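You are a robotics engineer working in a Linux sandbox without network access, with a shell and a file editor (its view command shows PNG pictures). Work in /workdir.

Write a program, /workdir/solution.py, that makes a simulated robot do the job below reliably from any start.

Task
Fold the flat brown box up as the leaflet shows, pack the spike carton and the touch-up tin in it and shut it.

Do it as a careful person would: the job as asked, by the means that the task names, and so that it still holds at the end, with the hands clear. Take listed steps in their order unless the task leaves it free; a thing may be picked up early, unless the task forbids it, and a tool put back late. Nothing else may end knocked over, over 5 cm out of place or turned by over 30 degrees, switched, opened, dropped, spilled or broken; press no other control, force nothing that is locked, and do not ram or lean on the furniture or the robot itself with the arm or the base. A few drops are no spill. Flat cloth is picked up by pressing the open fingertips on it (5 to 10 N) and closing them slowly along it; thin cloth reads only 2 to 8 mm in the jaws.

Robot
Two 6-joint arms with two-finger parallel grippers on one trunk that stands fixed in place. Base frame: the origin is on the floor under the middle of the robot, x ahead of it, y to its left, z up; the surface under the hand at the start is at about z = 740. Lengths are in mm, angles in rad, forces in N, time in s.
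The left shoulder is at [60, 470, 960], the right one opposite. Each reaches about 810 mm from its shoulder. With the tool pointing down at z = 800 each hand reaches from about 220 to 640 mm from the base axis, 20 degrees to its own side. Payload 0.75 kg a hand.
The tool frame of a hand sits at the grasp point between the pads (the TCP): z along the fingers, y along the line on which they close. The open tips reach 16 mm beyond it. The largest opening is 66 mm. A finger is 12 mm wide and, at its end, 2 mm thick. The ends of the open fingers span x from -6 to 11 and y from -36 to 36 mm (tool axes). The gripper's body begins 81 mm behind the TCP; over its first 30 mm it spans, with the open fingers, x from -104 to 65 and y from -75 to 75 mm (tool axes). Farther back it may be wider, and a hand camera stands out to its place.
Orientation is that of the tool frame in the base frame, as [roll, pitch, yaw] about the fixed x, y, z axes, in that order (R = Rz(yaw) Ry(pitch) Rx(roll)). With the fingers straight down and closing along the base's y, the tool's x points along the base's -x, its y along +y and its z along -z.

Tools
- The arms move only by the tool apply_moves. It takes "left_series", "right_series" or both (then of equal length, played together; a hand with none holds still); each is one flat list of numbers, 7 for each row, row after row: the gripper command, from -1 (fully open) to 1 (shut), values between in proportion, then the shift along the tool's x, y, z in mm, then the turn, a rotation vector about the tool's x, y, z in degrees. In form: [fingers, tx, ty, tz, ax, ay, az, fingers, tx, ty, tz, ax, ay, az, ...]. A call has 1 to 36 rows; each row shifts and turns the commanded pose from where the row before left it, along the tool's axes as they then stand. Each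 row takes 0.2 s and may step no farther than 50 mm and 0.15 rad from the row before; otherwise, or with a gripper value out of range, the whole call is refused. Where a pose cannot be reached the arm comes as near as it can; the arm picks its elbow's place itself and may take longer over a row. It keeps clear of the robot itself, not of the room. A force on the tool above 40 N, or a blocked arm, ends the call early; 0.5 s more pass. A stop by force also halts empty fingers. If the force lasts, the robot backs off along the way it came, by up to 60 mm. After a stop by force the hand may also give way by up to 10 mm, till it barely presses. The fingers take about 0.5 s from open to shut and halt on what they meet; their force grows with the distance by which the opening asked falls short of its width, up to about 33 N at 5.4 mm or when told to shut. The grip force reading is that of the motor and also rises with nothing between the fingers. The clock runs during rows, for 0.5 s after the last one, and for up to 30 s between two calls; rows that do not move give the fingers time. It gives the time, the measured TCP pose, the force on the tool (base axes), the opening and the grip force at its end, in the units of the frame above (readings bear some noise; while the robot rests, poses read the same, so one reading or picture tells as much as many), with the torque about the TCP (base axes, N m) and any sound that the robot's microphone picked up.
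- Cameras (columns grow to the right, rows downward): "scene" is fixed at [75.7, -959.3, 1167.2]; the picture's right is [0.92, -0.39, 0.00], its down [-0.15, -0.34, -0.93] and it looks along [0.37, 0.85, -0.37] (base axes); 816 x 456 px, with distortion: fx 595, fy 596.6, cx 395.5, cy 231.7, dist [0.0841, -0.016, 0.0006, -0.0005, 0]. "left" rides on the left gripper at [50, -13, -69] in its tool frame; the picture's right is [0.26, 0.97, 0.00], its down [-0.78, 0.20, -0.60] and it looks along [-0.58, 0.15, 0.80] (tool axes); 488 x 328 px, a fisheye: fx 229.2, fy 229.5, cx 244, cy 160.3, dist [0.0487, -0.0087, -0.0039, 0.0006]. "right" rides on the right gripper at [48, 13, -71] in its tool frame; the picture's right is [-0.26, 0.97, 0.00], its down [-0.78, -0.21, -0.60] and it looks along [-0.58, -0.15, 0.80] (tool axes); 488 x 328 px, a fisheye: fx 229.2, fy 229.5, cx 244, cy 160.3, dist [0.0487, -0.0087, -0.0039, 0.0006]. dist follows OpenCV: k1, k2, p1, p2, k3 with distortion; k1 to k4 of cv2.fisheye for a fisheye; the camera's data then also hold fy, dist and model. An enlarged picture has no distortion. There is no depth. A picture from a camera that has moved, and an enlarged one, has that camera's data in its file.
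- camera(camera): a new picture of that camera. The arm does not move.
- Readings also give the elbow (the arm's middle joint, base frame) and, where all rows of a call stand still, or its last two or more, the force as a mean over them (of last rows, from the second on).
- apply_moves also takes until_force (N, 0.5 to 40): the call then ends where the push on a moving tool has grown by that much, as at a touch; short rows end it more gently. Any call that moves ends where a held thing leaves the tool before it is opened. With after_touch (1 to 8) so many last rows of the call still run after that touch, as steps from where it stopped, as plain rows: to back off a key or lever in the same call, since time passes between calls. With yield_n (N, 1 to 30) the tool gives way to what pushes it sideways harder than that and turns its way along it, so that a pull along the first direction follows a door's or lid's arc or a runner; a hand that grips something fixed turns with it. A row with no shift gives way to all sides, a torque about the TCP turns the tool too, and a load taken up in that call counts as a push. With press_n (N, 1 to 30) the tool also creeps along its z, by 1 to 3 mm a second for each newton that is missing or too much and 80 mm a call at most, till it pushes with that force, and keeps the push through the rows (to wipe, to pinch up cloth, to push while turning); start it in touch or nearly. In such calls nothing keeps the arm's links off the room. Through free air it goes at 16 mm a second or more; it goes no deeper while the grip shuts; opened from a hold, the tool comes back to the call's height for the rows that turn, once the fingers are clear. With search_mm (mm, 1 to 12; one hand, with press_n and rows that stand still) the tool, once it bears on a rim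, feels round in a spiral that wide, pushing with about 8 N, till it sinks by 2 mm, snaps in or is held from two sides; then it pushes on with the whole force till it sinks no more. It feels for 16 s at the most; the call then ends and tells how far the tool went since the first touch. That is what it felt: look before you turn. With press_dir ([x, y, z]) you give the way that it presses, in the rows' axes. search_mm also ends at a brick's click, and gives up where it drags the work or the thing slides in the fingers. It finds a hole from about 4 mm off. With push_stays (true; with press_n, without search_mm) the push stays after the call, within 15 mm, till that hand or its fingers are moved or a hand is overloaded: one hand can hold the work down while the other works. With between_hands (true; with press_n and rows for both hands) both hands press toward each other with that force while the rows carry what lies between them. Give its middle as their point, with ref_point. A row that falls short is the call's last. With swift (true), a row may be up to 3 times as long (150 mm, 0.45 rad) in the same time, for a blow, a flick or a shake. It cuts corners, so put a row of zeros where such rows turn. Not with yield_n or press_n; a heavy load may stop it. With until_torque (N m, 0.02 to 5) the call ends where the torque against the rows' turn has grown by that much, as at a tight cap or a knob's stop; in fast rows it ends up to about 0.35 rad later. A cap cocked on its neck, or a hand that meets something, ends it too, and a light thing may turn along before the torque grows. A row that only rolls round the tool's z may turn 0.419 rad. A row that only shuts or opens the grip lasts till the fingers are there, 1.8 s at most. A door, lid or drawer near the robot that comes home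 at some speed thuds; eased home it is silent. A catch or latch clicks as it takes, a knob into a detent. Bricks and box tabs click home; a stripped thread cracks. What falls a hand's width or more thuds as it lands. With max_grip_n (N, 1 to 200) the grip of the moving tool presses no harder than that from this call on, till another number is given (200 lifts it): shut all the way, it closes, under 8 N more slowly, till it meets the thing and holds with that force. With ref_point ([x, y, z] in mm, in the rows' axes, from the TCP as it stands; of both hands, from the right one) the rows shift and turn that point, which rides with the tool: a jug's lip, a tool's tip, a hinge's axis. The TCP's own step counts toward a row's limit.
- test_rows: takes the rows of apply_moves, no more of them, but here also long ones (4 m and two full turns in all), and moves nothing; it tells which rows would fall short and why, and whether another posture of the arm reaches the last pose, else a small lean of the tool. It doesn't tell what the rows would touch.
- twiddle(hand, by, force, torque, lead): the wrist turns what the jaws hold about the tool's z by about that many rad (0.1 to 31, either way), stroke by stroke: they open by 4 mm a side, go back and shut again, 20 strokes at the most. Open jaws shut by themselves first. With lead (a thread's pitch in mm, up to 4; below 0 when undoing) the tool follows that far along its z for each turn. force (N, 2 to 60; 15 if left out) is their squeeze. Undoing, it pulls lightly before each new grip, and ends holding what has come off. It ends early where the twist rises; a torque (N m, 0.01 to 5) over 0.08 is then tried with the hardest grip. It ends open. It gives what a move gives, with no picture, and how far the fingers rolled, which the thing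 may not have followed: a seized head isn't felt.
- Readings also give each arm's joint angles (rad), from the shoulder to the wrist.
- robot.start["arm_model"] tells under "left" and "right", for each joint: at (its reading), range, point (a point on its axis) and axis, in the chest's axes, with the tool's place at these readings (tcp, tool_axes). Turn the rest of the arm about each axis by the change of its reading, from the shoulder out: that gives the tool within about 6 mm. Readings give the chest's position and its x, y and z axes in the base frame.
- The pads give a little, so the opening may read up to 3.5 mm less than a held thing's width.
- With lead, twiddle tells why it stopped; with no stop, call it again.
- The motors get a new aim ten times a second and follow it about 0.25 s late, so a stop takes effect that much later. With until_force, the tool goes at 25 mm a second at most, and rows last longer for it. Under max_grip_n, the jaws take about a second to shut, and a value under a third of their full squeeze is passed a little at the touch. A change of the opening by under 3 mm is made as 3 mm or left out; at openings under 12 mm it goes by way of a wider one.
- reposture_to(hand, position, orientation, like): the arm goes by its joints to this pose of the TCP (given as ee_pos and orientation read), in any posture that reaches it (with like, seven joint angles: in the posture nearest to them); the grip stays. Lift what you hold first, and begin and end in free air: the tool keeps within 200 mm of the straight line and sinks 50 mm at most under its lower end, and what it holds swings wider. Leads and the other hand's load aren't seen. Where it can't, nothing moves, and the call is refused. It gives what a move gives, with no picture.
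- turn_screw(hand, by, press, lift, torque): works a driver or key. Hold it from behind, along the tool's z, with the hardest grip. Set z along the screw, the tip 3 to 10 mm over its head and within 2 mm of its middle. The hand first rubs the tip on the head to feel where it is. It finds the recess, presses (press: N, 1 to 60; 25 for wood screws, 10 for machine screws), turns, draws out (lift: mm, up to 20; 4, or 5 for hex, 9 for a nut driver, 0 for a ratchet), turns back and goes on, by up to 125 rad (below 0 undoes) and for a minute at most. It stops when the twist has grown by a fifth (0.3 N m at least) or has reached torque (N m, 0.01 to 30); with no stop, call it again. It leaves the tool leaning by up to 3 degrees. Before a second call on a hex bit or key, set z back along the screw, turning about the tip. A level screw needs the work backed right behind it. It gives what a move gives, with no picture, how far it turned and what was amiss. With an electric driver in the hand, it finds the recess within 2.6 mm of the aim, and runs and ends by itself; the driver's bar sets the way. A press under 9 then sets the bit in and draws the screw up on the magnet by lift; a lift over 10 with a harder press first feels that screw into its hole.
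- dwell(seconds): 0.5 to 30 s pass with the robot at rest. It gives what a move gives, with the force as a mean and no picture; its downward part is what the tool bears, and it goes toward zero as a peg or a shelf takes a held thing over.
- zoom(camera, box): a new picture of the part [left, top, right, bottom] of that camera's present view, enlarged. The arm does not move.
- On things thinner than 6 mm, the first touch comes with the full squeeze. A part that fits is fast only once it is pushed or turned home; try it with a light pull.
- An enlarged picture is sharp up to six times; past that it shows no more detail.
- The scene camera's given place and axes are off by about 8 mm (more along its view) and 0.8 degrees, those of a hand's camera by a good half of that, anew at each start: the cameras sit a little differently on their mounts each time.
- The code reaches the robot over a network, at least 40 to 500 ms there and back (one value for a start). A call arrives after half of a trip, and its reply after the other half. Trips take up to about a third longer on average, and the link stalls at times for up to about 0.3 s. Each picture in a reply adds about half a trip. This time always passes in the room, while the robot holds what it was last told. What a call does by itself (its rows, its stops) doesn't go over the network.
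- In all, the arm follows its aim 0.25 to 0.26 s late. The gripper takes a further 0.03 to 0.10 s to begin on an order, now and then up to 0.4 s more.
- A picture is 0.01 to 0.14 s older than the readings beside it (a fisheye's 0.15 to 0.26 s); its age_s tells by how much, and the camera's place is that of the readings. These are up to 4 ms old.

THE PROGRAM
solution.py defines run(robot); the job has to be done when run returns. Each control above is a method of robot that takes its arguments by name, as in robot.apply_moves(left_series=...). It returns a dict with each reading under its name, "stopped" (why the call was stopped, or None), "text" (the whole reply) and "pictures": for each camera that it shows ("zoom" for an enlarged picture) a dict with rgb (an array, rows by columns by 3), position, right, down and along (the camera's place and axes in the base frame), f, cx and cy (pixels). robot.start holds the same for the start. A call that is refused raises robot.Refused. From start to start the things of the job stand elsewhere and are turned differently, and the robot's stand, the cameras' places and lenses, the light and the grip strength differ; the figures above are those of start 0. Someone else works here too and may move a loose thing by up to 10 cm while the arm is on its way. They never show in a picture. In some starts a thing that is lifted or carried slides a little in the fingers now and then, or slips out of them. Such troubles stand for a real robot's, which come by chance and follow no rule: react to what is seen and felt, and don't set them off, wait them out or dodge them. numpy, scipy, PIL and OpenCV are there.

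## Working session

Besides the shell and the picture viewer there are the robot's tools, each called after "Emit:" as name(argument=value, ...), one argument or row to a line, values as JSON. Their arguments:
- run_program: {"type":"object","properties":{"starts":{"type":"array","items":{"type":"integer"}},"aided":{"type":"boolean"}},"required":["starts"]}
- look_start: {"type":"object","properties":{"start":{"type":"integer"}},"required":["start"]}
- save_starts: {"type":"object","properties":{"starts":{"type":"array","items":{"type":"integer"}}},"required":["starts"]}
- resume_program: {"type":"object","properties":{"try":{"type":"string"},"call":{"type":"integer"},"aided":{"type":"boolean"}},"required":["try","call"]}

Start 0 reads:
t: 0.0
left_ee_pos: [344.7, 74.8, 1037.2]
left_orientation: [3.128, -0.01, 3.138]
left_ft_force: [0.1, -1.0, 0.3]
left_torque: [0.02, -0.03, 0.02]
left_gripper_width: 66.0
left_grip_force: 0.1
left_joint angles: [0.948, 0.49, 0.0, 0.948, 0.0, 1.723, 0.942]
left_elbow: [172.9, 313.0, 1197.1]
right_ee_pos: [346.0, -233.6, 1034.0]
right_orientation: [-3.135, -0.01, -3.14]
right_ft_force: [0.3, 0.6, 0.4]
right_torque: [-0.01, -0.02, 0.0]
right_gripper_width: 66.0
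right_grip_force: 0.1
right_joint angles: [0.689, 0.051, 0.0, 1.597, 0.002, 1.508, 0.688]
right_elbow: [118.0, -422.9, 1256.8]
chest position: [0.1, -0.2, 960.0]
chest axes: [[1.0, 0.0004, 0.0], [-0.0004, 1.0, 0.0], [0.0, 0.0, 1.0]]
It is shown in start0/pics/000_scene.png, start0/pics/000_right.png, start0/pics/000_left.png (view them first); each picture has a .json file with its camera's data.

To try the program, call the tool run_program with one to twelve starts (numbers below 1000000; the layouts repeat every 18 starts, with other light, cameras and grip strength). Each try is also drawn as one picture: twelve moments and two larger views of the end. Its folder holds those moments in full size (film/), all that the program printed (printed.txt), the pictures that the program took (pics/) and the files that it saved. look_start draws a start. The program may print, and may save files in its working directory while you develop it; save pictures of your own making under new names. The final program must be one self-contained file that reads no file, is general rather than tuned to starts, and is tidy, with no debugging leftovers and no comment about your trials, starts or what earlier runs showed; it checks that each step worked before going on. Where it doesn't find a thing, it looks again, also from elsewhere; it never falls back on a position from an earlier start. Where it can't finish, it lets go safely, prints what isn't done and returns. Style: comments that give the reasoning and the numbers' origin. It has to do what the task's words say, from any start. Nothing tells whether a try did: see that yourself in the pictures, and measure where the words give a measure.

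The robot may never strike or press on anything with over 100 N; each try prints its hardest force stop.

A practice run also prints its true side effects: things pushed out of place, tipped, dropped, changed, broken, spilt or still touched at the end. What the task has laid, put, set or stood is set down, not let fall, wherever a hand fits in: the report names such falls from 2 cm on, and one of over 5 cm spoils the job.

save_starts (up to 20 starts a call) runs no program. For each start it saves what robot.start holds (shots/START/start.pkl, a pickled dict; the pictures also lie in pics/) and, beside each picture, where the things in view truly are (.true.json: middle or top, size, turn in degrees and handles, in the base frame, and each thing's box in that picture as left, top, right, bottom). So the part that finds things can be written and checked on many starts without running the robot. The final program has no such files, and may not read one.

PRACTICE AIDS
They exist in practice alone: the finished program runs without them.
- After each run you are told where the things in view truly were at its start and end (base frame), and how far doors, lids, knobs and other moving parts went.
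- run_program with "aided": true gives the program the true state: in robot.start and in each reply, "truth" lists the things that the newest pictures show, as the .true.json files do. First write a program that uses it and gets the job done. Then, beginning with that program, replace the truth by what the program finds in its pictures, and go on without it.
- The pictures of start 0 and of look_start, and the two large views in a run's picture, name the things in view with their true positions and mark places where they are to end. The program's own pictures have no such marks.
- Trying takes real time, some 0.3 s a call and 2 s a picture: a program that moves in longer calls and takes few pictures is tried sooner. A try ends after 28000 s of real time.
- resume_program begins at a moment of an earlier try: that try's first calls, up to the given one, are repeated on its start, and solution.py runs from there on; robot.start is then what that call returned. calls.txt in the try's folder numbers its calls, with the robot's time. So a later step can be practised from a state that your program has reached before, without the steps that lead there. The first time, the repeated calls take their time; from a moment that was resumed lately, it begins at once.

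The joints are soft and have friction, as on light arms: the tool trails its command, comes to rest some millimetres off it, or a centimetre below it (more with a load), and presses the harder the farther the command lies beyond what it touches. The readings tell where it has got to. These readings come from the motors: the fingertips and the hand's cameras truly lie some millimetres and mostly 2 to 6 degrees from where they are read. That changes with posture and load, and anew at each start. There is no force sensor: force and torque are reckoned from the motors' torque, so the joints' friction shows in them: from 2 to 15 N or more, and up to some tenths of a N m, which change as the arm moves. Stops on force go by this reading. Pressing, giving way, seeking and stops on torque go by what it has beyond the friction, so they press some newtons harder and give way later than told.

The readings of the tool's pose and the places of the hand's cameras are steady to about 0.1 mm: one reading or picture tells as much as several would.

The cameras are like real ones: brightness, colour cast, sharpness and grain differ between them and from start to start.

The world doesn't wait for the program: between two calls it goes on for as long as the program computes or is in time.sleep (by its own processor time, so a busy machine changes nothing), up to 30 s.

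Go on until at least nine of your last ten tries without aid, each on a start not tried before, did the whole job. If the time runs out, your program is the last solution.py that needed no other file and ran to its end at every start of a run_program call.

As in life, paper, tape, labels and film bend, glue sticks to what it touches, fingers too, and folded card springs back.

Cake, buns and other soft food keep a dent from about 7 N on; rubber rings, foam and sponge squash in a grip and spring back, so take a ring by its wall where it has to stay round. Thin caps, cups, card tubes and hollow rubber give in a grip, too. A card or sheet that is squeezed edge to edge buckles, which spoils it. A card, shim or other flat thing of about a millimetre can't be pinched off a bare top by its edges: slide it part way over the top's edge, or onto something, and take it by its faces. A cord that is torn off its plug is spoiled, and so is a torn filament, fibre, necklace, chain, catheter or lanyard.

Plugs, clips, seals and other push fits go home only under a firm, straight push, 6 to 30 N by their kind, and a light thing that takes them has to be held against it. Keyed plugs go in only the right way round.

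```bash
cd /workdir; ls -laR . | head -50; cat start0/pics/*.json; nproc; free -g; python3 -c "import sys, numpy, scipy, cv2, PIL; print(sys.version, numpy.__version__, scipy.__version__, cv2.__version__)"
```

```text
.:
total 16
drwxr-xr-x  4 agent agent 4096 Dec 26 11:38 .
drwxr-xr-x 22 root  root  4096 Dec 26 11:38 ..
drwxr-xr-x  2 agent agent 4096 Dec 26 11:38 pics
drwxr-xr-x  3 agent agent 4096 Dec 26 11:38 start0

./pics:
total 8
drwxr-xr-x 2 agent agent 4096 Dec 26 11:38 .
drwxr-xr-x 4 agent agent 4096 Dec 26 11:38 ..

./start0:
total 12
drwxr-xr-x 3 agent agent 4096 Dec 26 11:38 .
drwxr-xr-x 4 agent agent 4096 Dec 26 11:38 ..
drwxr-xr-x 2 agent agent 4096 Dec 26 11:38 pics

./start0/pics:
total 992
drwxr-xr-x 2 agent agent   4096 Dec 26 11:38 .
drwxr-xr-x 3 agent agent   4096 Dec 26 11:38 ..
-rw-r--r-- 1 agent agent    272 Jan  1  1970 000_left.json
-rw-r--r-- 1 agent agent 271241 Jan  1  1970 000_left.png
-rw-r--r-- 1 agent agent    276 Jan  1  1970 000_right.json
-rw-r--r-- 1 agent agent 225437 Jan  1  1970 000_right.png
-rw-r--r-- 1 agent agent    272 Jan  1  1970 000_scene.json
-rw-r--r-- 1 agent agent 491305 Jan  1  1970 000_scene.png
{"position": [295.9, 60.6, 1107.0], "right": [-0.2531, 0.9673, 0.0173], "down": [0.7828, 0.1942, 0.5911], "along": [0.5685, 0.1632, -0.8064], "f": 229.2, "cx": 244.0, "cy": 160.3, "fy": 229.5, "dist": [0.0487, -0.0087, -0.0039, 0.0006], "model": "fisheye", "age_s": 0.254}{"position": [298.6, -219.9, 1105.0], "right": [0.2537, 0.9673, -0.0099], "down": [0.7827, -0.1992, 0.5896], "along": [0.5684, -0.1573, -0.8076], "f": 229.2, "cx": 244.0, "cy": 160.3, "fy": 229.5, "dist": [0.0487, -0.0087, -0.0039, 0.0006], "model": "fisheye", "age_s": 0.243}{"position": [75.7, -959.3, 1167.2], "right": [0.9193, -0.3935, 0.0], "down": [-0.1455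, -0.34, -0.9291], "along": [0.3656, 0.8541, -0.3698], "f": 595.0, "cx": 395.5, "cy": 231.7, "fy": 596.6, "dist": [0.0841, -0.016, 0.0006, -0.0005, 0], "model": "radial", "age_s": 0.035}2
               total        used        free      shared  buff/cache   available
Mem:               3           0           3           0           0           3
Swap:              0           0           0
3.13.15 (main, Aug  5 2026, 12:25:43) [GCC 15.3.0] 2.3.5 1.16.1 4.12.0
```

View /workdir/start0/pics/000_scene.png

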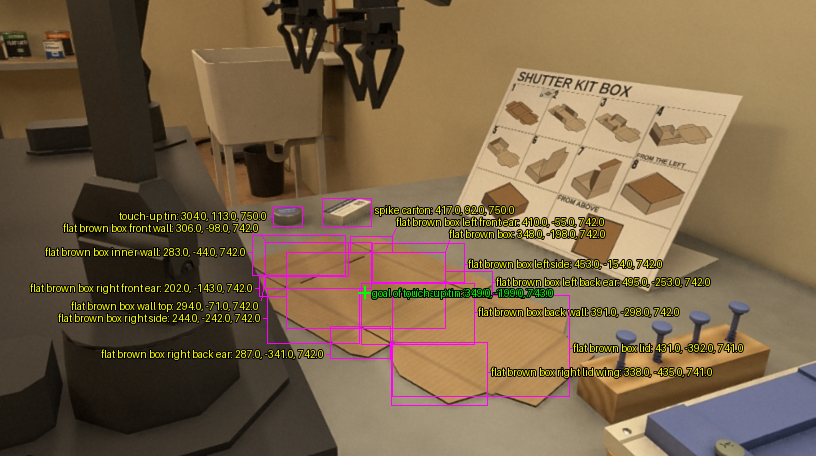

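View /workdir/start0/pics/000_left.png

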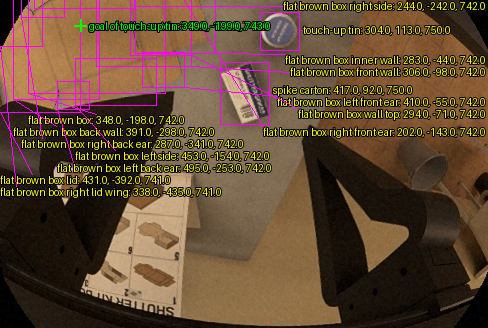

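View /workdir/start0/pics/000_right.png

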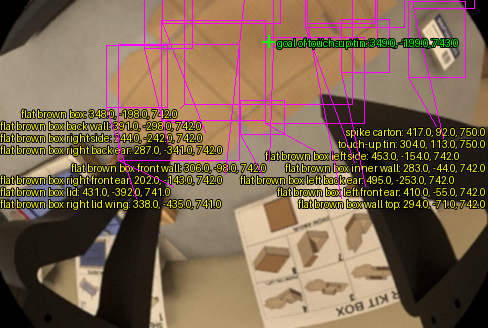

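Emit:
save_starts(
  starts=[0,1,2,3,4,5,6,7,8,9,10,11,12,13,14,15,16,17],
)

```text
shots/0: start.pkl, pics/000_scene.true.json, pics/000_right.true.json, pics/000_left.true.json
shots/1: start.pkl, pics/000_scene.true.json, pics/000_right.true.json, pics/000_left.true.json
shots/2: start.pkl, pics/000_scene.true.json, pics/000_right.true.json, pics/000_left.true.json
shots/3: start.pkl, pics/000_scene.true.json, pics/000_right.true.json, pics/000_left.true.json
shots/4: start.pkl, pics/000_scene.true.json, pics/000_right.true.json, pics/000_left.true.json
shots/5: start.pkl, pics/000_scene.true.json, pics/000_right.true.json, pics/000_left.true.json
shots/6: start.pkl, pics/000_scene.true.json, pics/000_right.true.json, pics/000_left.true.json
shots/7: start.pkl, pics/000_scene.true.json, pics/000_right.true.json, pics/000_left.true.json
shots/8: start.pkl, pics/000_scene.true.json, pics/000_right.true.json, pics/000_left.true.json
shots/9: start.pkl, pics/000_scene.true.json, pics/000_right.true.json, pics/000_left.true.json
shots/10: start.pkl, pics/000_scene.true.json, pics/000_right.true.json, pics/000_left.true.json
shots/11: start.pkl, pics/000_scene.true.json, pics/000_right.true.json, pics/000_left.true.json
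shots/12: start.pkl, pics/000_scene.true.json, pics/000_right.true.json, pics/000_left.true.json
shots/13: start.pkl, pics/000_scene.true.json, pics/000_right.true.json, pics/000_left.true.json
shots/14: start.pkl, pics/000_scene.true.json, pics/000_right.true.json, pics/000_left.true.json
shots/15: start.pkl, pics/000_scene.true.json, pics/000_right.true.json, pics/000_left.true.json
shots/16: start.pkl, pics/000_scene.true.json, pics/000_right.true.json, pics/000_left.true.json
shots/17: start.pkl, pics/000_scene.true.json, pics/000_right.true.json, pics/000_left.true.json
```

```bash
cd /workdir; ls -R shots/0; cat shots/0/pics/000_scene.true.json; python3 -c "
import pickle
d=pickle.load(open('shots/0/start.pkl','rb'))
for k,v in d.items():
    if k=='pictures':
        for c,p in v.items(): print(c,{a:(b.shape if hasattr(b,'shape') else b) for a,b in p.items()})
    else: print(k,':',v)
"
```

```text
shots/0:
pics
start.pkl

shots/0/pics:
000_left.json
000_left.png
000_left.true.json
000_right.json
000_right.png
000_right.true.json
000_scene.json
000_scene.png
000_scene.true.json
{"time_s": 0.0, "things": [{"name": "flat brown box", "centre": [348.0, -198.0, 742.0], "size": [173.0, 163.0, 3.0], "yaw": -157.0, "tilt": 0, "foot_top_z": [740.0, 743.0], "box": [286, 252, 445, 328]}, {"name": "spike carton", "centre": [417.0, 92.0, 750.0], "size": [95.0, 50.0, 20.0], "yaw": 35.0, "tilt": 0, "foot_top_z": [740.0, 760.0], "box": [322, 198, 371, 226]}, {"name": "flat brown box inside", "top": [349.0, -199.0, 743.0], "size": [146.0, 126.0], "yaw": -157.0}, {"name": "touch-up tin", "centre": [304.0, 113.0, 750.0], "size": [54.0, 54.0, 21.0], "yaw": -9.0, "tilt": 0, "foot_top_z": [740.0, 761.0], "box": [273, 206, 302, 226]}, {"name": "flat brown box back wall", "centre": [391.0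, -298.0, 742.0], "moves": "turns", "axis": [-0.92, -0.39, 0.0], "pivot": [380.0, -273.0, 742.0], "now": -0.1, "shut_open": [90.0, 0.0], "box": [361, 283, 474, 344]}, {"name": "flat brown box right side", "centre": [244.0, -242.0, 742.0], "moves": "turns", "axis": [-0.39, 0.92, 0.0], "pivot": [269.0, -232.0, 742.0], "now": -0.0, "shut_open": [90.0, 0.0], "box": [267, 288, 359, 343]}, {"name": "flat brown box right back ear", "centre": [287.0, -341.0, 742.0], "handles": [[299.0, -360.0, 742.0]], "moves": "turns", "axis": [-0.92, -0.39, 0.0], "pivot": [274.0, -314.0, 742.0], "now": -0.0, "shut_open": [90.0, 0.0], "box": [330, 326, 390, 358]}, {"name": "flat brown box left side", "centre": [453.0, -154.0, 742.0], "moves": "turns", "axis": [0.39, -0.92, 0.0], "pivot": [428.0, -164.0, 742.0], "now": -0.0, "shut_open": [90.0, 0.0], "box": [372, 243, 464, 282]}, {"name": "flat brown box inner wall", "centre": [283.0, -44.0, 742.0], "handles": [[276.0, -27.0, 742.0]], "moves": "turns", "axis": [0.92, 0.39, 0.0], "pivot": [293.0, -68.0, 742.0], "now": 0.0, "shut_open": [90.0, 0.0], "box": [252, 235, 345, 275]}, {"name": "flat brown box front wall", "centre": [306.0, -98.0, 742.0], "moves": "turns", "axis": [0.92, 0.39, 0.0], "pivot": [317.0, -123.0, 742.0], "now": 0.0, "shut_open": [90.0, 0.0], "box": [265, 242, 371, 288]}, {"name": "flat brown box left back ear", "centre": [495.0, -253.0, 742.0], "handles": [[494.0, -278.0, 742.0]], "moves": "turns", "axis": [-0.92, -0.39, 0.0], "pivot": [484.0, -225.0, 742.0], "now": -0.0, "shut_open": [90.0, 0.0], "box": [445, 271, 492, 296]}, {"name": "flat brown box left front ear", "centre": [410.0, -55.0, 742.0], "handles": [[392.0, -38.0, 742.0]], "moves": "turns", "axis": [0.92, 0.39, 0.0], "pivot": [423.0, -81.0, 742.0], "now": -0.0, "shut_open":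 [90.0, 0.0], "box": [350, 236, 392, 252]}, {"name": "flat brown box wall top", "centre": [294.0, -71.0, 742.0], "moves": "turns", "axis": [0.92, 0.39, 0.0], "pivot": [296.0, -74.0, 742.0], "now": -0.0, "shut_open": [90.0, 0.0], "box": [265, 242, 348, 276]}, {"name": "flat brown box right front ear", "centre": [202.0, -143.0, 742.0], "handles": [[197.0, -121.0, 742.0]], "moves": "turns", "axis": [0.92, 0.39, 0.0], "pivot": [213.0, -170.0, 742.0], "now": -0.0, "shut_open": [90.0, 0.0], "box": [259, 276, 286, 296]}, {"name": "flat brown box lid", "centre": [431.0, -392.0, 741.0], "moves": "turns", "axis": [-0.92, -0.39, 0.0], "pivot": [401.0, -322.0, 741.0], "now": 0.1, "shut_open": [90.0, 0.0], "box": [392, 295, 569, 396]}, {"name": "flat brown box right lid wing", "centre": [338.0, -435.0, 741.0], "handles": [[328.0, -453.0, 741.0]], "moves": "turns", "axis": [-0.39, 0.92, 0.0], "pivot": [356.0, -424.0, 741.0], "now": -0.0, "shut_open": [90.0, 0.0], "box": [391, 342, 487, 405]}]}stopped : None
text : t: 0.0
left_ee_pos: [344.7, 74.8, 1037.2]
left_orientation: [3.128, -0.01, 3.138]
left_ft_force: [0.1, -1.0, 0.3]
left_torque: [0.02, -0.03, 0.02]
left_gripper_width: 66.0
left_grip_force: 0.1
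left_joint angles: [0.948, 0.49, 0.0, 0.948, 0.0, 1.723, 0.942]
left_elbow: [172.9, 313.0, 1197.1]
right_ee_pos: [346.0, -233.6, 1034.0]
right_orientation: [-3.135, -0.01, -3.14]
right_ft_force: [0.3, 0.6, 0.4]
right_torque: [-0.01, -0.02, 0.0]
right_gripper_width: 66.0
right_grip_force: 0.1
right_joint angles: [0.689, 0.051, 0.0, 1.597, 0.002, 1.508, 0.688]
right_elbow: [118.0, -422.9, 1256.8]
chest position: [0.1, -0.2, 960.0]
chest axes: [[1.0, 0.0004, 0.0], [-0.0004, 1.0, 0.0], [0.0, 0.0, 1.0]]
t : 0.0
left_ee_pos : [344.7, 74.8, 1037.2]
left_orientation : [3.128, -0.01, 3.138]
left_ft_force : [0.1, -1.0, 0.3]
left_torque : [0.02, -0.03, 0.02]
left_gripper_width : 66.0
left_grip_force : 0.1
left_joint angles : [0.948, 0.49, 0.0, 0.948, 0.0, 1.723, 0.942]
left_elbow : [172.9, 313.0, 1197.1]
right_ee_pos : [346.0, -233.6, 1034.0]
right_orientation : [-3.135, -0.01, -3.14]
right_ft_force : [0.3, 0.6, 0.4]
right_torque : [-0.01, -0.02, 0.0]
right_gripper_width : 66.0
right_grip_force : 0.1
right_joint angles : [0.689, 0.051, 0.0, 1.597, 0.002, 1.508, 0.688]
right_elbow : [118.0, -422.9, 1256.8]
chest position : [0.1, -0.2, 960.0]
chest axes : [[1.0, 0.0004, 0.0], [-0.0004, 1.0, 0.0], [0.0, 0.0, 1.0]]
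scene {'position': (3,), 'right': (3,), 'down': (3,), 'along': (3,), 'f': 595.0, 'cx': 395.5, 'cy': 231.7, 'fy': 596.6, 'dist': (5,), 'model': 'radial', 'age_s': 0.035, 'rgb': (456, 816, 3)}
right {'position': (3,), 'right': (3,), 'down': (3,), 'along': (3,), 'f': 229.2, 'cx': 244.0, 'cy': 160.3, 'fy': 229.5, 'dist': (4,), 'model': 'fisheye', 'age_s': 0.243, 'rgb': (328, 488, 3)}
left {'position': (3,), 'right': (3,), 'down': (3,), 'along': (3,), 'f': 229.2, 'cx': 244.0, 'cy': 160.3, 'fy': 229.5, 'dist': (4,), 'model': 'fisheye', 'age_s': 0.254, 'rgb': (328, 488, 3)}
arm_model : {'left': {'at': [0.94702, 0.48991, 0.0, 0.94684, 0.00035, 1.72316, 0.9423], 'range': [[-3.05433, 3.05433], [-1.81514, 1.22173], [0.0, 0.0], [0.03491, 3.10669], [-3.05433, 3.05433], [-1.8326, 2.19911], [-3.05433, 3.05433]], 'point': [[60.0, 470.0, -48.1], [60.0, 470.0, 0.0], [60.0, 470.0, 0.0], [173.2, 312.8, 236.7], [288.9, 151.9, 263.4], [346.8, 71.5, 276.8], [345.7, 73.0, 172.1]], 'axis': [[0.0, 0.0, -1.0], [0.8116, 0.5842, 0.0], [0.0, 0.0, 0.0], [0.8116, 0.5842, 0.0], [-0.5789, 0.8044, -0.1336], [0.8117, 0.5841, -0.0003], [0.011, -0.0148, 0.9998]], 'slides': [False, False, False, False, False, False, False], 'tcp': [344.7, 74.4, 77.1], 'tool_axes': [[-0.9999, 0.0039, 0.0102], [0.004, 0.9999, 0.0147], [-0.0102, 0.0148, -0.9998]]}, 'right': {'at': [0.68993, 0.04974, 0.0, 1.59785, 0.00105, 1.50744, 0.68783], 'range': [[-3.05433, 3.05433], [-1.81514, 1.22173], [0.0, 0.0], [0.03491, 3.10669], [-3.05433, 3.05433], [-1.8326, 2.19911], [-3.05433, 3.05433]], 'point': [[60.0, -470.0, -48.0], [60.0, -470.0, 0.0], [60.0, -470.0, 0.0], [117.4, -422.6, 296.7], [271.2, -295.7, 281.3], [348.1, -232.2, 273.7], [346.9, -233.0, 168.9]], 'axis': [[0.0, 0.0, 1.0], [-0.6365, 0.7712, 0.0], [0.0, 0.0, 0.0], [-0.6365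, 0.7712, 0.0], [0.769, 0.6347, -0.0767], [-0.6365, 0.7713, 0.0011], [-0.0111, -0.0077, -0.9999]], 'slides': [False, False, False, False, False, False, False], 'tcp': [345.9, -233.8, 73.9], 'tool_axes': [[-0.9999, -0.0013, 0.0103], [-0.0014, 1.0, -0.0077], [-0.0103, -0.0077, -0.9999]]}}
```

```bash
cd /workdir; python3 -c "
from PIL import Image
import numpy as np
for part in range(3):
    ims=[Image.open(f'shots/{i}/pics/000_scene.png') for i in range(part*6,part*6+6)]
    W,H=ims[0].size
    m=Image.new('RGB',(W*2,H*3))
    for k,im in enumerate(ims): m.paste(im,((k%2)*W,(k//2)*H))
    m.save(f'/tmp/m{part}.png')
"
```

```text
(no output)
```

View /tmp/m0.png

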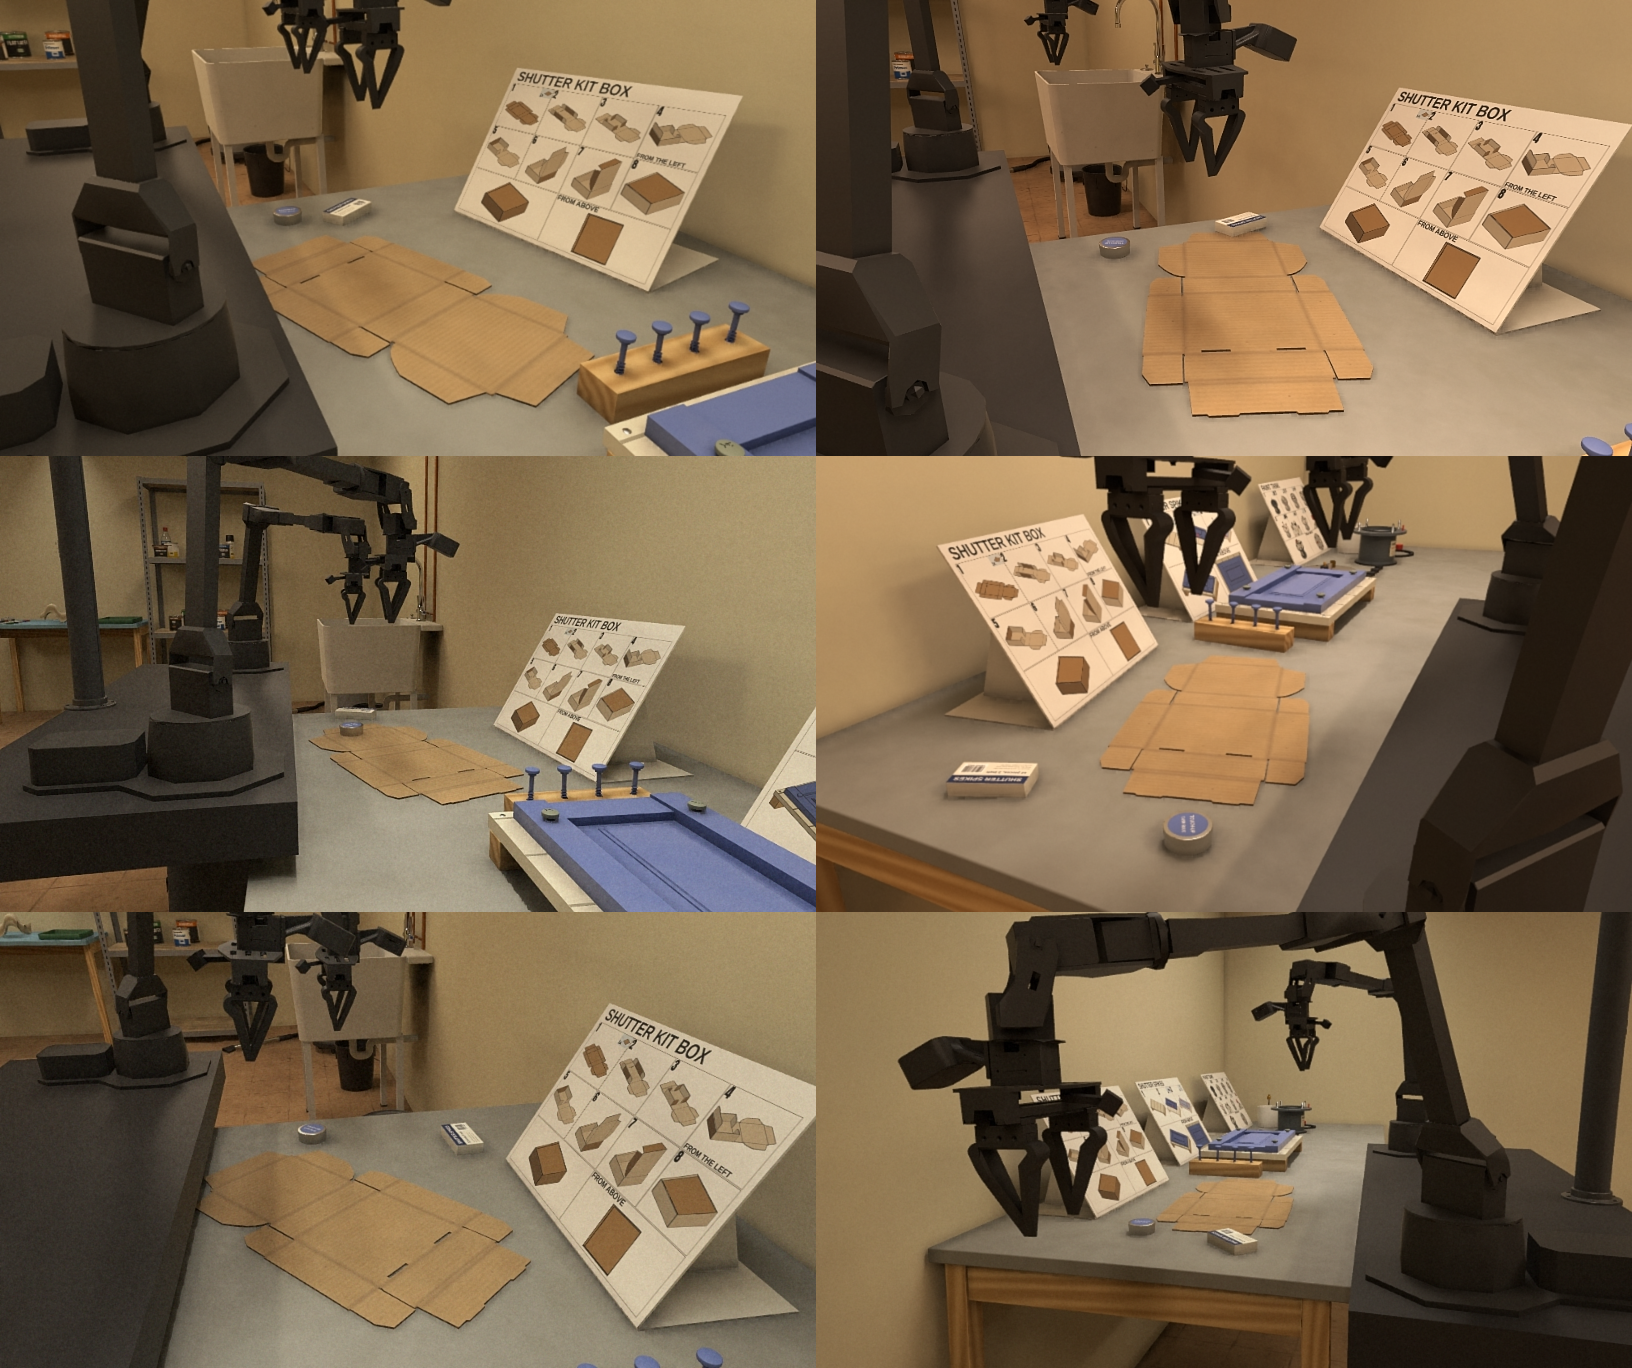

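View /tmp/m1.png

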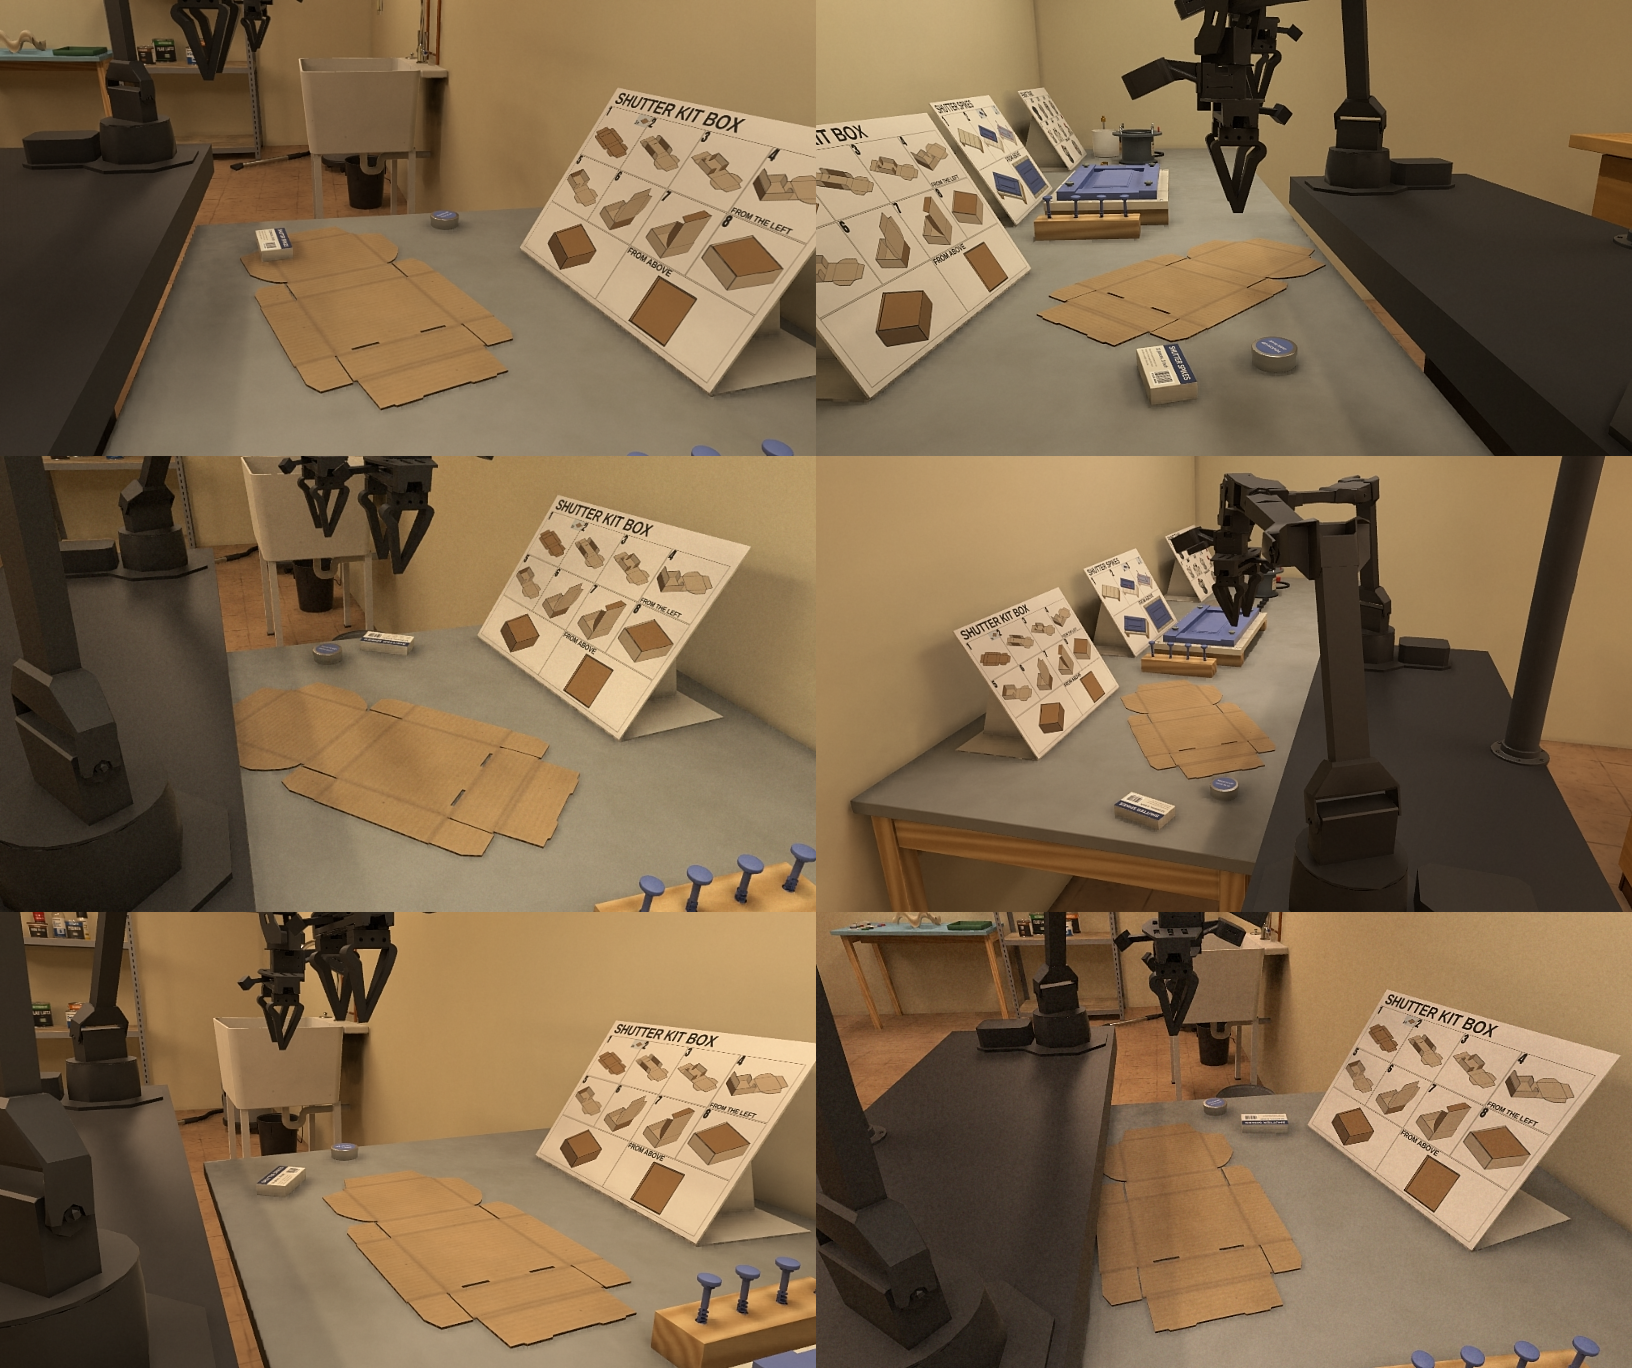

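View /tmp/m2.png

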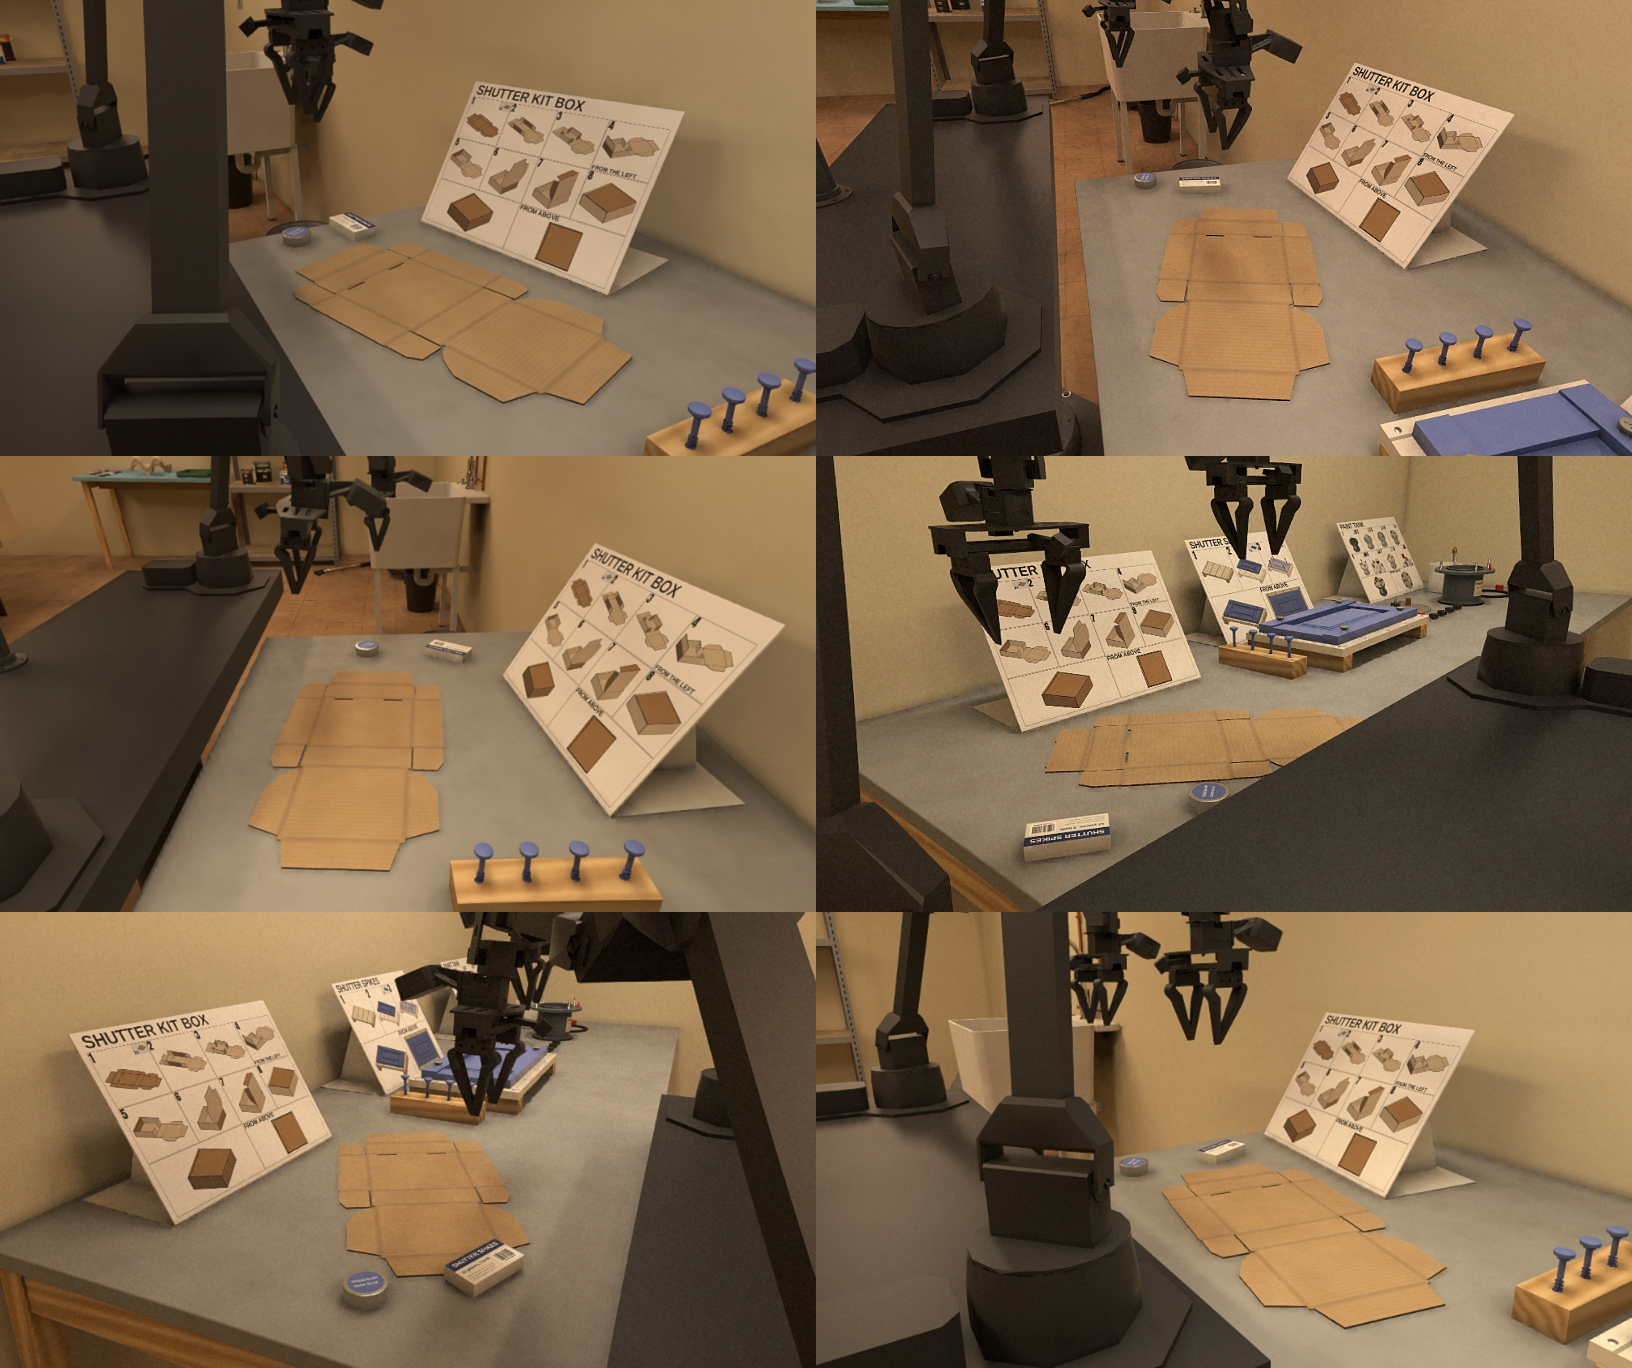

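```bash
cd /workdir; python3 -c "
import json
for i in range(18):
    T={}
    for c in ['scene','left','right']:
        d=json.load(open(f'shots/{i}/pics/000_{c}.true.json'))
        for t in d['things']: T[t['name']]=t
    import pickle
    s=pickle.load(open(f'shots/{i}/start.pkl','rb'))
    print(i,[(n,T[n].get('centre'),T[n].get('size'),T[n].get('yaw')) for n in ['flat brown box','spike carton','touch-up tin'] if n in T], len(T))
    print('    cam',s['pictures']['scene']['position'], s['pictures']['scene']['f'], s['left_ee_pos'], s['right_ee_pos'], s['chest position'], s['arm_model']['left']['point'][1])
    if i==0: names=set()
    names|=set(T)
print(sorted(names))
"
cat > solution.py <<'E'
def run(robot):
    r=robot.zoom(camera="scene", box=[510,80,810,340])
    r=robot.zoom(camera="scene", box=[570,100,710,190])
    r=robot.zoom(camera="scene", box=[670,110,810,210])
    r=robot.zoom(camera="scene", box=[530,140,670,240])
    r=robot.zoom(camera="scene", box=[620,160,780,260])
    r=robot.zoom(camera="scene", box=[320,220,570,430])
    print(r['text'])
    print({k:(v.shape if hasattr(v,'shape') and v.ndim>1 else v) for k,v in r['pictures']['zoom'].items()})
E
```

```text
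0 [('flat brown box', [348.0, -198.0, 742.0], [173.0, 163.0, 3.0], -157.0), ('spike carton', [417.0, 92.0, 750.0], [95.0, 50.0, 20.0], 35.0), ('touch-up tin', [304.0, 113.0, 750.0], [54.0, 54.0, 21.0], -9.0)] 16
    cam [  75.7 -959.3 1167.2] 595.0 [344.7, 74.8, 1037.2] [346.0, -233.6, 1034.0] [0.1, -0.2, 960.0] [60.0, 470.0, 0.0]
1 [('flat brown box', [442.0, -162.0, 741.0], [173.0, 163.0, 3.0], -18.0), ('spike carton', [582.0, 164.0, 752.0], [95.0, 50.0, 20.0], -159.0), ('touch-up tin', [325.0, 137.0, 750.0], [54.0, 54.0, 21.0], 159.0)] 16
    cam [ 137.1 -786.3 1134.7] 563.8 [328.0, 713.7, 1028.2] [371.5, -189.2, 984.7] [-0.0, -0.1, 960.0] [60.0, 470.0, 0.0]
2 [('flat brown box', [415.0, -198.0, 741.0], [173.0, 163.0, 3.0], 19.0), ('spike carton', [338.0, 221.0, 750.0], [95.0, 50.0, 20.0], -23.0), ('touch-up tin', [308.0, 45.0, 753.0], [54.0, 54.0, 21.0], 28.0)] 16
    cam [  179.  -1260.3  1087.7] 604.8 [322.8, 143.0, 1000.1] [355.6, -218.7, 1027.3] [-0.0, -0.1, 960.0] [60.0, 470.0, 0.0]
3 [('flat brown box', [442.0, 9.0, 742.0], [173.0, 163.0, 3.0], -164.0), ('spike carton', [620.0, 271.0, 750.0], [95.0, 50.0, 20.0], 24.0), ('touch-up tin', [347.0, 264.0, 750.0], [54.0, 54.0, 21.0], 120.0)] 16
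    cam [  72.4  748.6 1147.9] 604.8 [334.0, 297.7, 1033.0] [287.2, -23.3, 1034.7] [0.0, -0.2, 960.1] [60.0, 470.0, 0.0]
4 [('flat brown box', [428.0, -48.0, 741.0], [173.0, 163.0, 3.0], 39.0), ('spike carton', [625.0, 221.0, 750.0], [95.0, 50.0, 20.0], 93.0), ('touch-up tin', [354.0, 295.0, 750.0], [54.0, 54.0, 21.0], -46.0)] 16
    cam [ 318.  -749.8 1221.1] 593.5 [406.4, 247.0, 982.2] [284.8, -47.1, 1026.4] [0.0, -0.1, 960.0] [60.0, 470.0, 0.0]
5 [('flat brown box', [474.0, -116.0, 742.0], [173.0, 163.0, 3.0], -177.0), ('spike carton', [405.0, 150.0, 750.0], [95.0, 50.0, 20.0], -43.0), ('touch-up tin', [600.0, 105.0, 750.0], [54.0, 54.0, 21.0], -175.0)] 15
    cam [ 157.1 1200.3 1091.6] 604.8 [412.2, 773.9, 969.2] [315.1, -159.8, 1072.1] [-0.0, 0.1, 959.8] [60.0, 470.0, 0.0]
6 [('flat brown box', [457.0, -54.0, 742.0], [173.0, 163.0, 3.0], 16.0), ('spike carton', [315.0, 187.0, 753.0], [95.0, 50.0, 20.0], -82.0), ('touch-up tin', [631.0, 266.0, 750.0], [54.0, 54.0, 21.0], 34.0)] 15
    cam [ 358.7 -773.5 1144.6] 604.8 [291.7, 749.2, 1035.1] [280.4, -68.4, 1073.8] [-0.0, 0.0, 959.9] [60.0, 470.0, 0.0]
7 [('flat brown box', [457.0, -117.0, 742.0], [173.0, 163.0, 3.0], 137.0), ('spike carton', [465.0, 167.0, 750.0], [95.0, 50.0, 20.0], 102.0), ('touch-up tin', [336.0, 133.0, 750.0], [54.0, 54.0, 21.0], -59.0)] 16
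    cam [ 454.   766.6 1075. ] 601.9 [389.0, 148.3, 950.0] [335.7, -108.2, 1043.4] [-0.0, -0.1, 959.8] [60.0, 470.0, 0.0]
8 [('flat brown box', [413.0, -267.0, 742.0], [173.0, 163.0, 3.0], 44.0), ('spike carton', [475.0, 124.0, 750.0], [95.0, 50.0, 20.0], 147.0), ('touch-up tin', [355.0, 104.0, 750.0], [54.0, 54.0, 21.0], -42.0)] 16
    cam [ 178.7 -924.8 1213.7] 604.8 [351.4, 24.7, 1007.9] [372.0, -264.0, 1031.7] [0.0, -0.0, 959.9] [60.0, 470.0, 0.0]
9 [('flat brown box', [413.0, -128.0, 742.0], [173.0, 163.0, 3.0], -146.0), ('spike carton', [411.0, 212.0, 750.0], [95.0, 50.0, 20.0], -16.0), ('touch-up tin', [294.0, 108.0, 750.0], [54.0, 54.0, 21.0], 169.0)] 16
    cam [  61.5 1070.  1336.6] 604.8 [277.0, 82.9, 1079.7] [321.4, -144.2, 1038.6] [0.1, -0.2, 960.0] [60.0, 470.0, 0.0]
10 [('flat brown box', [515.0, -237.0, 742.0], [173.0, 163.0, 3.0], 2.0), ('spike carton', [329.0, 101.0, 750.0], [95.0, 50.0, 20.0], 56.0), ('touch-up tin', [479.0, 228.0, 750.0], [54.0, 54.0, 21.0], 146.0)] 16
    cam [ 138.1 -882.8 1099.7] 604.8 [335.4, 109.6, 991.8] [344.7, -235.1, 1058.2] [0.0, 0.1, 960.0] [60.0, 470.0, 0.0]
11 [('flat brown box', [312.0, -172.0, 742.0], [173.0, 163.0, 3.0], 7.0), ('spike carton', [496.0, 125.0, 750.0], [95.0, 50.0, 20.0], 173.0), ('touch-up tin', [405.0, 221.0, 750.0], [54.0, 54.0, 21.0], 28.0)] 16
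    cam [ 278.8 -806.1 1241. ] 500.5 [330.0, 124.5, 1004.7] [306.5, -175.4, 1063.5] [0.1, 0.0, 960.1] [60.0, 470.0, 0.0]
12 [('flat brown box', [441.0, -44.0, 742.0], [173.0, 163.0, 3.0], -161.0), ('spike carton', [459.0, 231.0, 750.0], [95.0, 50.0, 20.0], -81.0), ('touch-up tin', [345.0, 231.0, 750.0], [54.0, 54.0, 21.0], 29.0)] 16
    cam [  37.  -802.9 1209.6] 604.8 [414.6, 285.5, 974.2] [279.3, -70.1, 1071.0] [-0.1, 0.0, 960.0] [60.0, 470.0, 0.0]
13 [('flat brown box', [497.0, -245.0, 742.0], [173.0, 163.0, 3.0], 162.0), ('spike carton', [501.0, 64.0, 750.0], [95.0, 50.0, 20.0], -11.0), ('touch-up tin', [382.0, 119.0, 750.0], [54.0, 54.0, 21.0], 70.0)] 16
    cam [  226.8 -1001.5  1265.3] 509.9 [341.0, 90.1, 1043.5] [448.7, -288.5, 1002.8] [0.1, 0.0, 959.8] [60.0, 470.0, 0.0]
14 [('flat brown box', [418.0, -67.0, 742.0], [173.0, 163.0, 3.0], 175.0), ('spike carton', [605.0, 207.0, 750.0], [95.0, 50.0, 20.0], 147.0), ('touch-up tin', [421.0, 228.0, 750.0], [54.0, 54.0, 21.0], -140.0)] 16
    cam [ 443.  -841.7 1226.7] 505.1 [453.6, 283.7, 982.0] [339.0, -97.4, 1013.6] [-0.0, -0.0, 960.1] [60.0, 470.0, 0.0]
15 [('flat brown box', [475.0, -125.0, 742.0], [173.0, 163.0, 3.0], 137.0), ('spike carton', [363.0, 158.0, 750.0], [95.0, 50.0, 20.0], 54.0), ('touch-up tin', [296.0, -12.0, 750.0], [54.0, 54.0, 21.0], -54.0)] 16
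    cam [-182.8  505.5 1137.1] 604.8 [378.9, 175.1, 1004.2] [322.0, -144.3, 1063.2] [0.0, 0.1, 959.9] [60.0, 470.0, 0.0]
16 [('flat brown box', [546.0, -244.0, 741.0], [173.0, 163.0, 3.0], 30.0), ('spike carton', [340.0, 25.0, 753.0], [95.0, 50.0, 20.0], -114.0), ('touch-up tin', [454.0, 131.0, 750.0], [54.0, 54.0, 21.0], -137.0)] 16
    cam [ 165.6  673.2 1170.1] 604.8 [350.7, 28.7, 978.7] [377.8, -279.2, 1050.6] [-0.1, 0.0, 960.0] [60.0, 470.0, 0.0]
17 [('flat brown box', [482.0, -186.0, 742.0], [173.0, 163.0, 3.0], 169.0), ('spike carton', [564.0, 74.0, 750.0], [95.0, 50.0, 20.0], 19.0), ('touch-up tin', [375.0, 83.0, 750.0], [54.0, 54.0, 21.0], 42.0)] 16
    cam [ -65.3 -915.6 1116.7] 604.8 [337.5, 103.3, 1027.1] [353.9, -221.5, 1032.2] [-0.0, 0.2, 959.9] [60.0, 470.0, 0.0]
['blue spike', 'flat brown box', 'flat brown box back wall', 'flat brown box front wall', 'flat brown box inner wall', 'flat brown box inside', 'flat brown box left back ear', 'flat brown box left front ear', 'flat brown box left lid wing', 'flat brown box left side', 'flat brown box lid', 'flat brown box lid flap', 'flat brown box right back ear', 'flat brown box right front ear', 'flat brown box right lid wing', 'flat brown box right side', 'flat brown box wall top', 'leaflet', 'spike carton', 'touch-up tin']
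```

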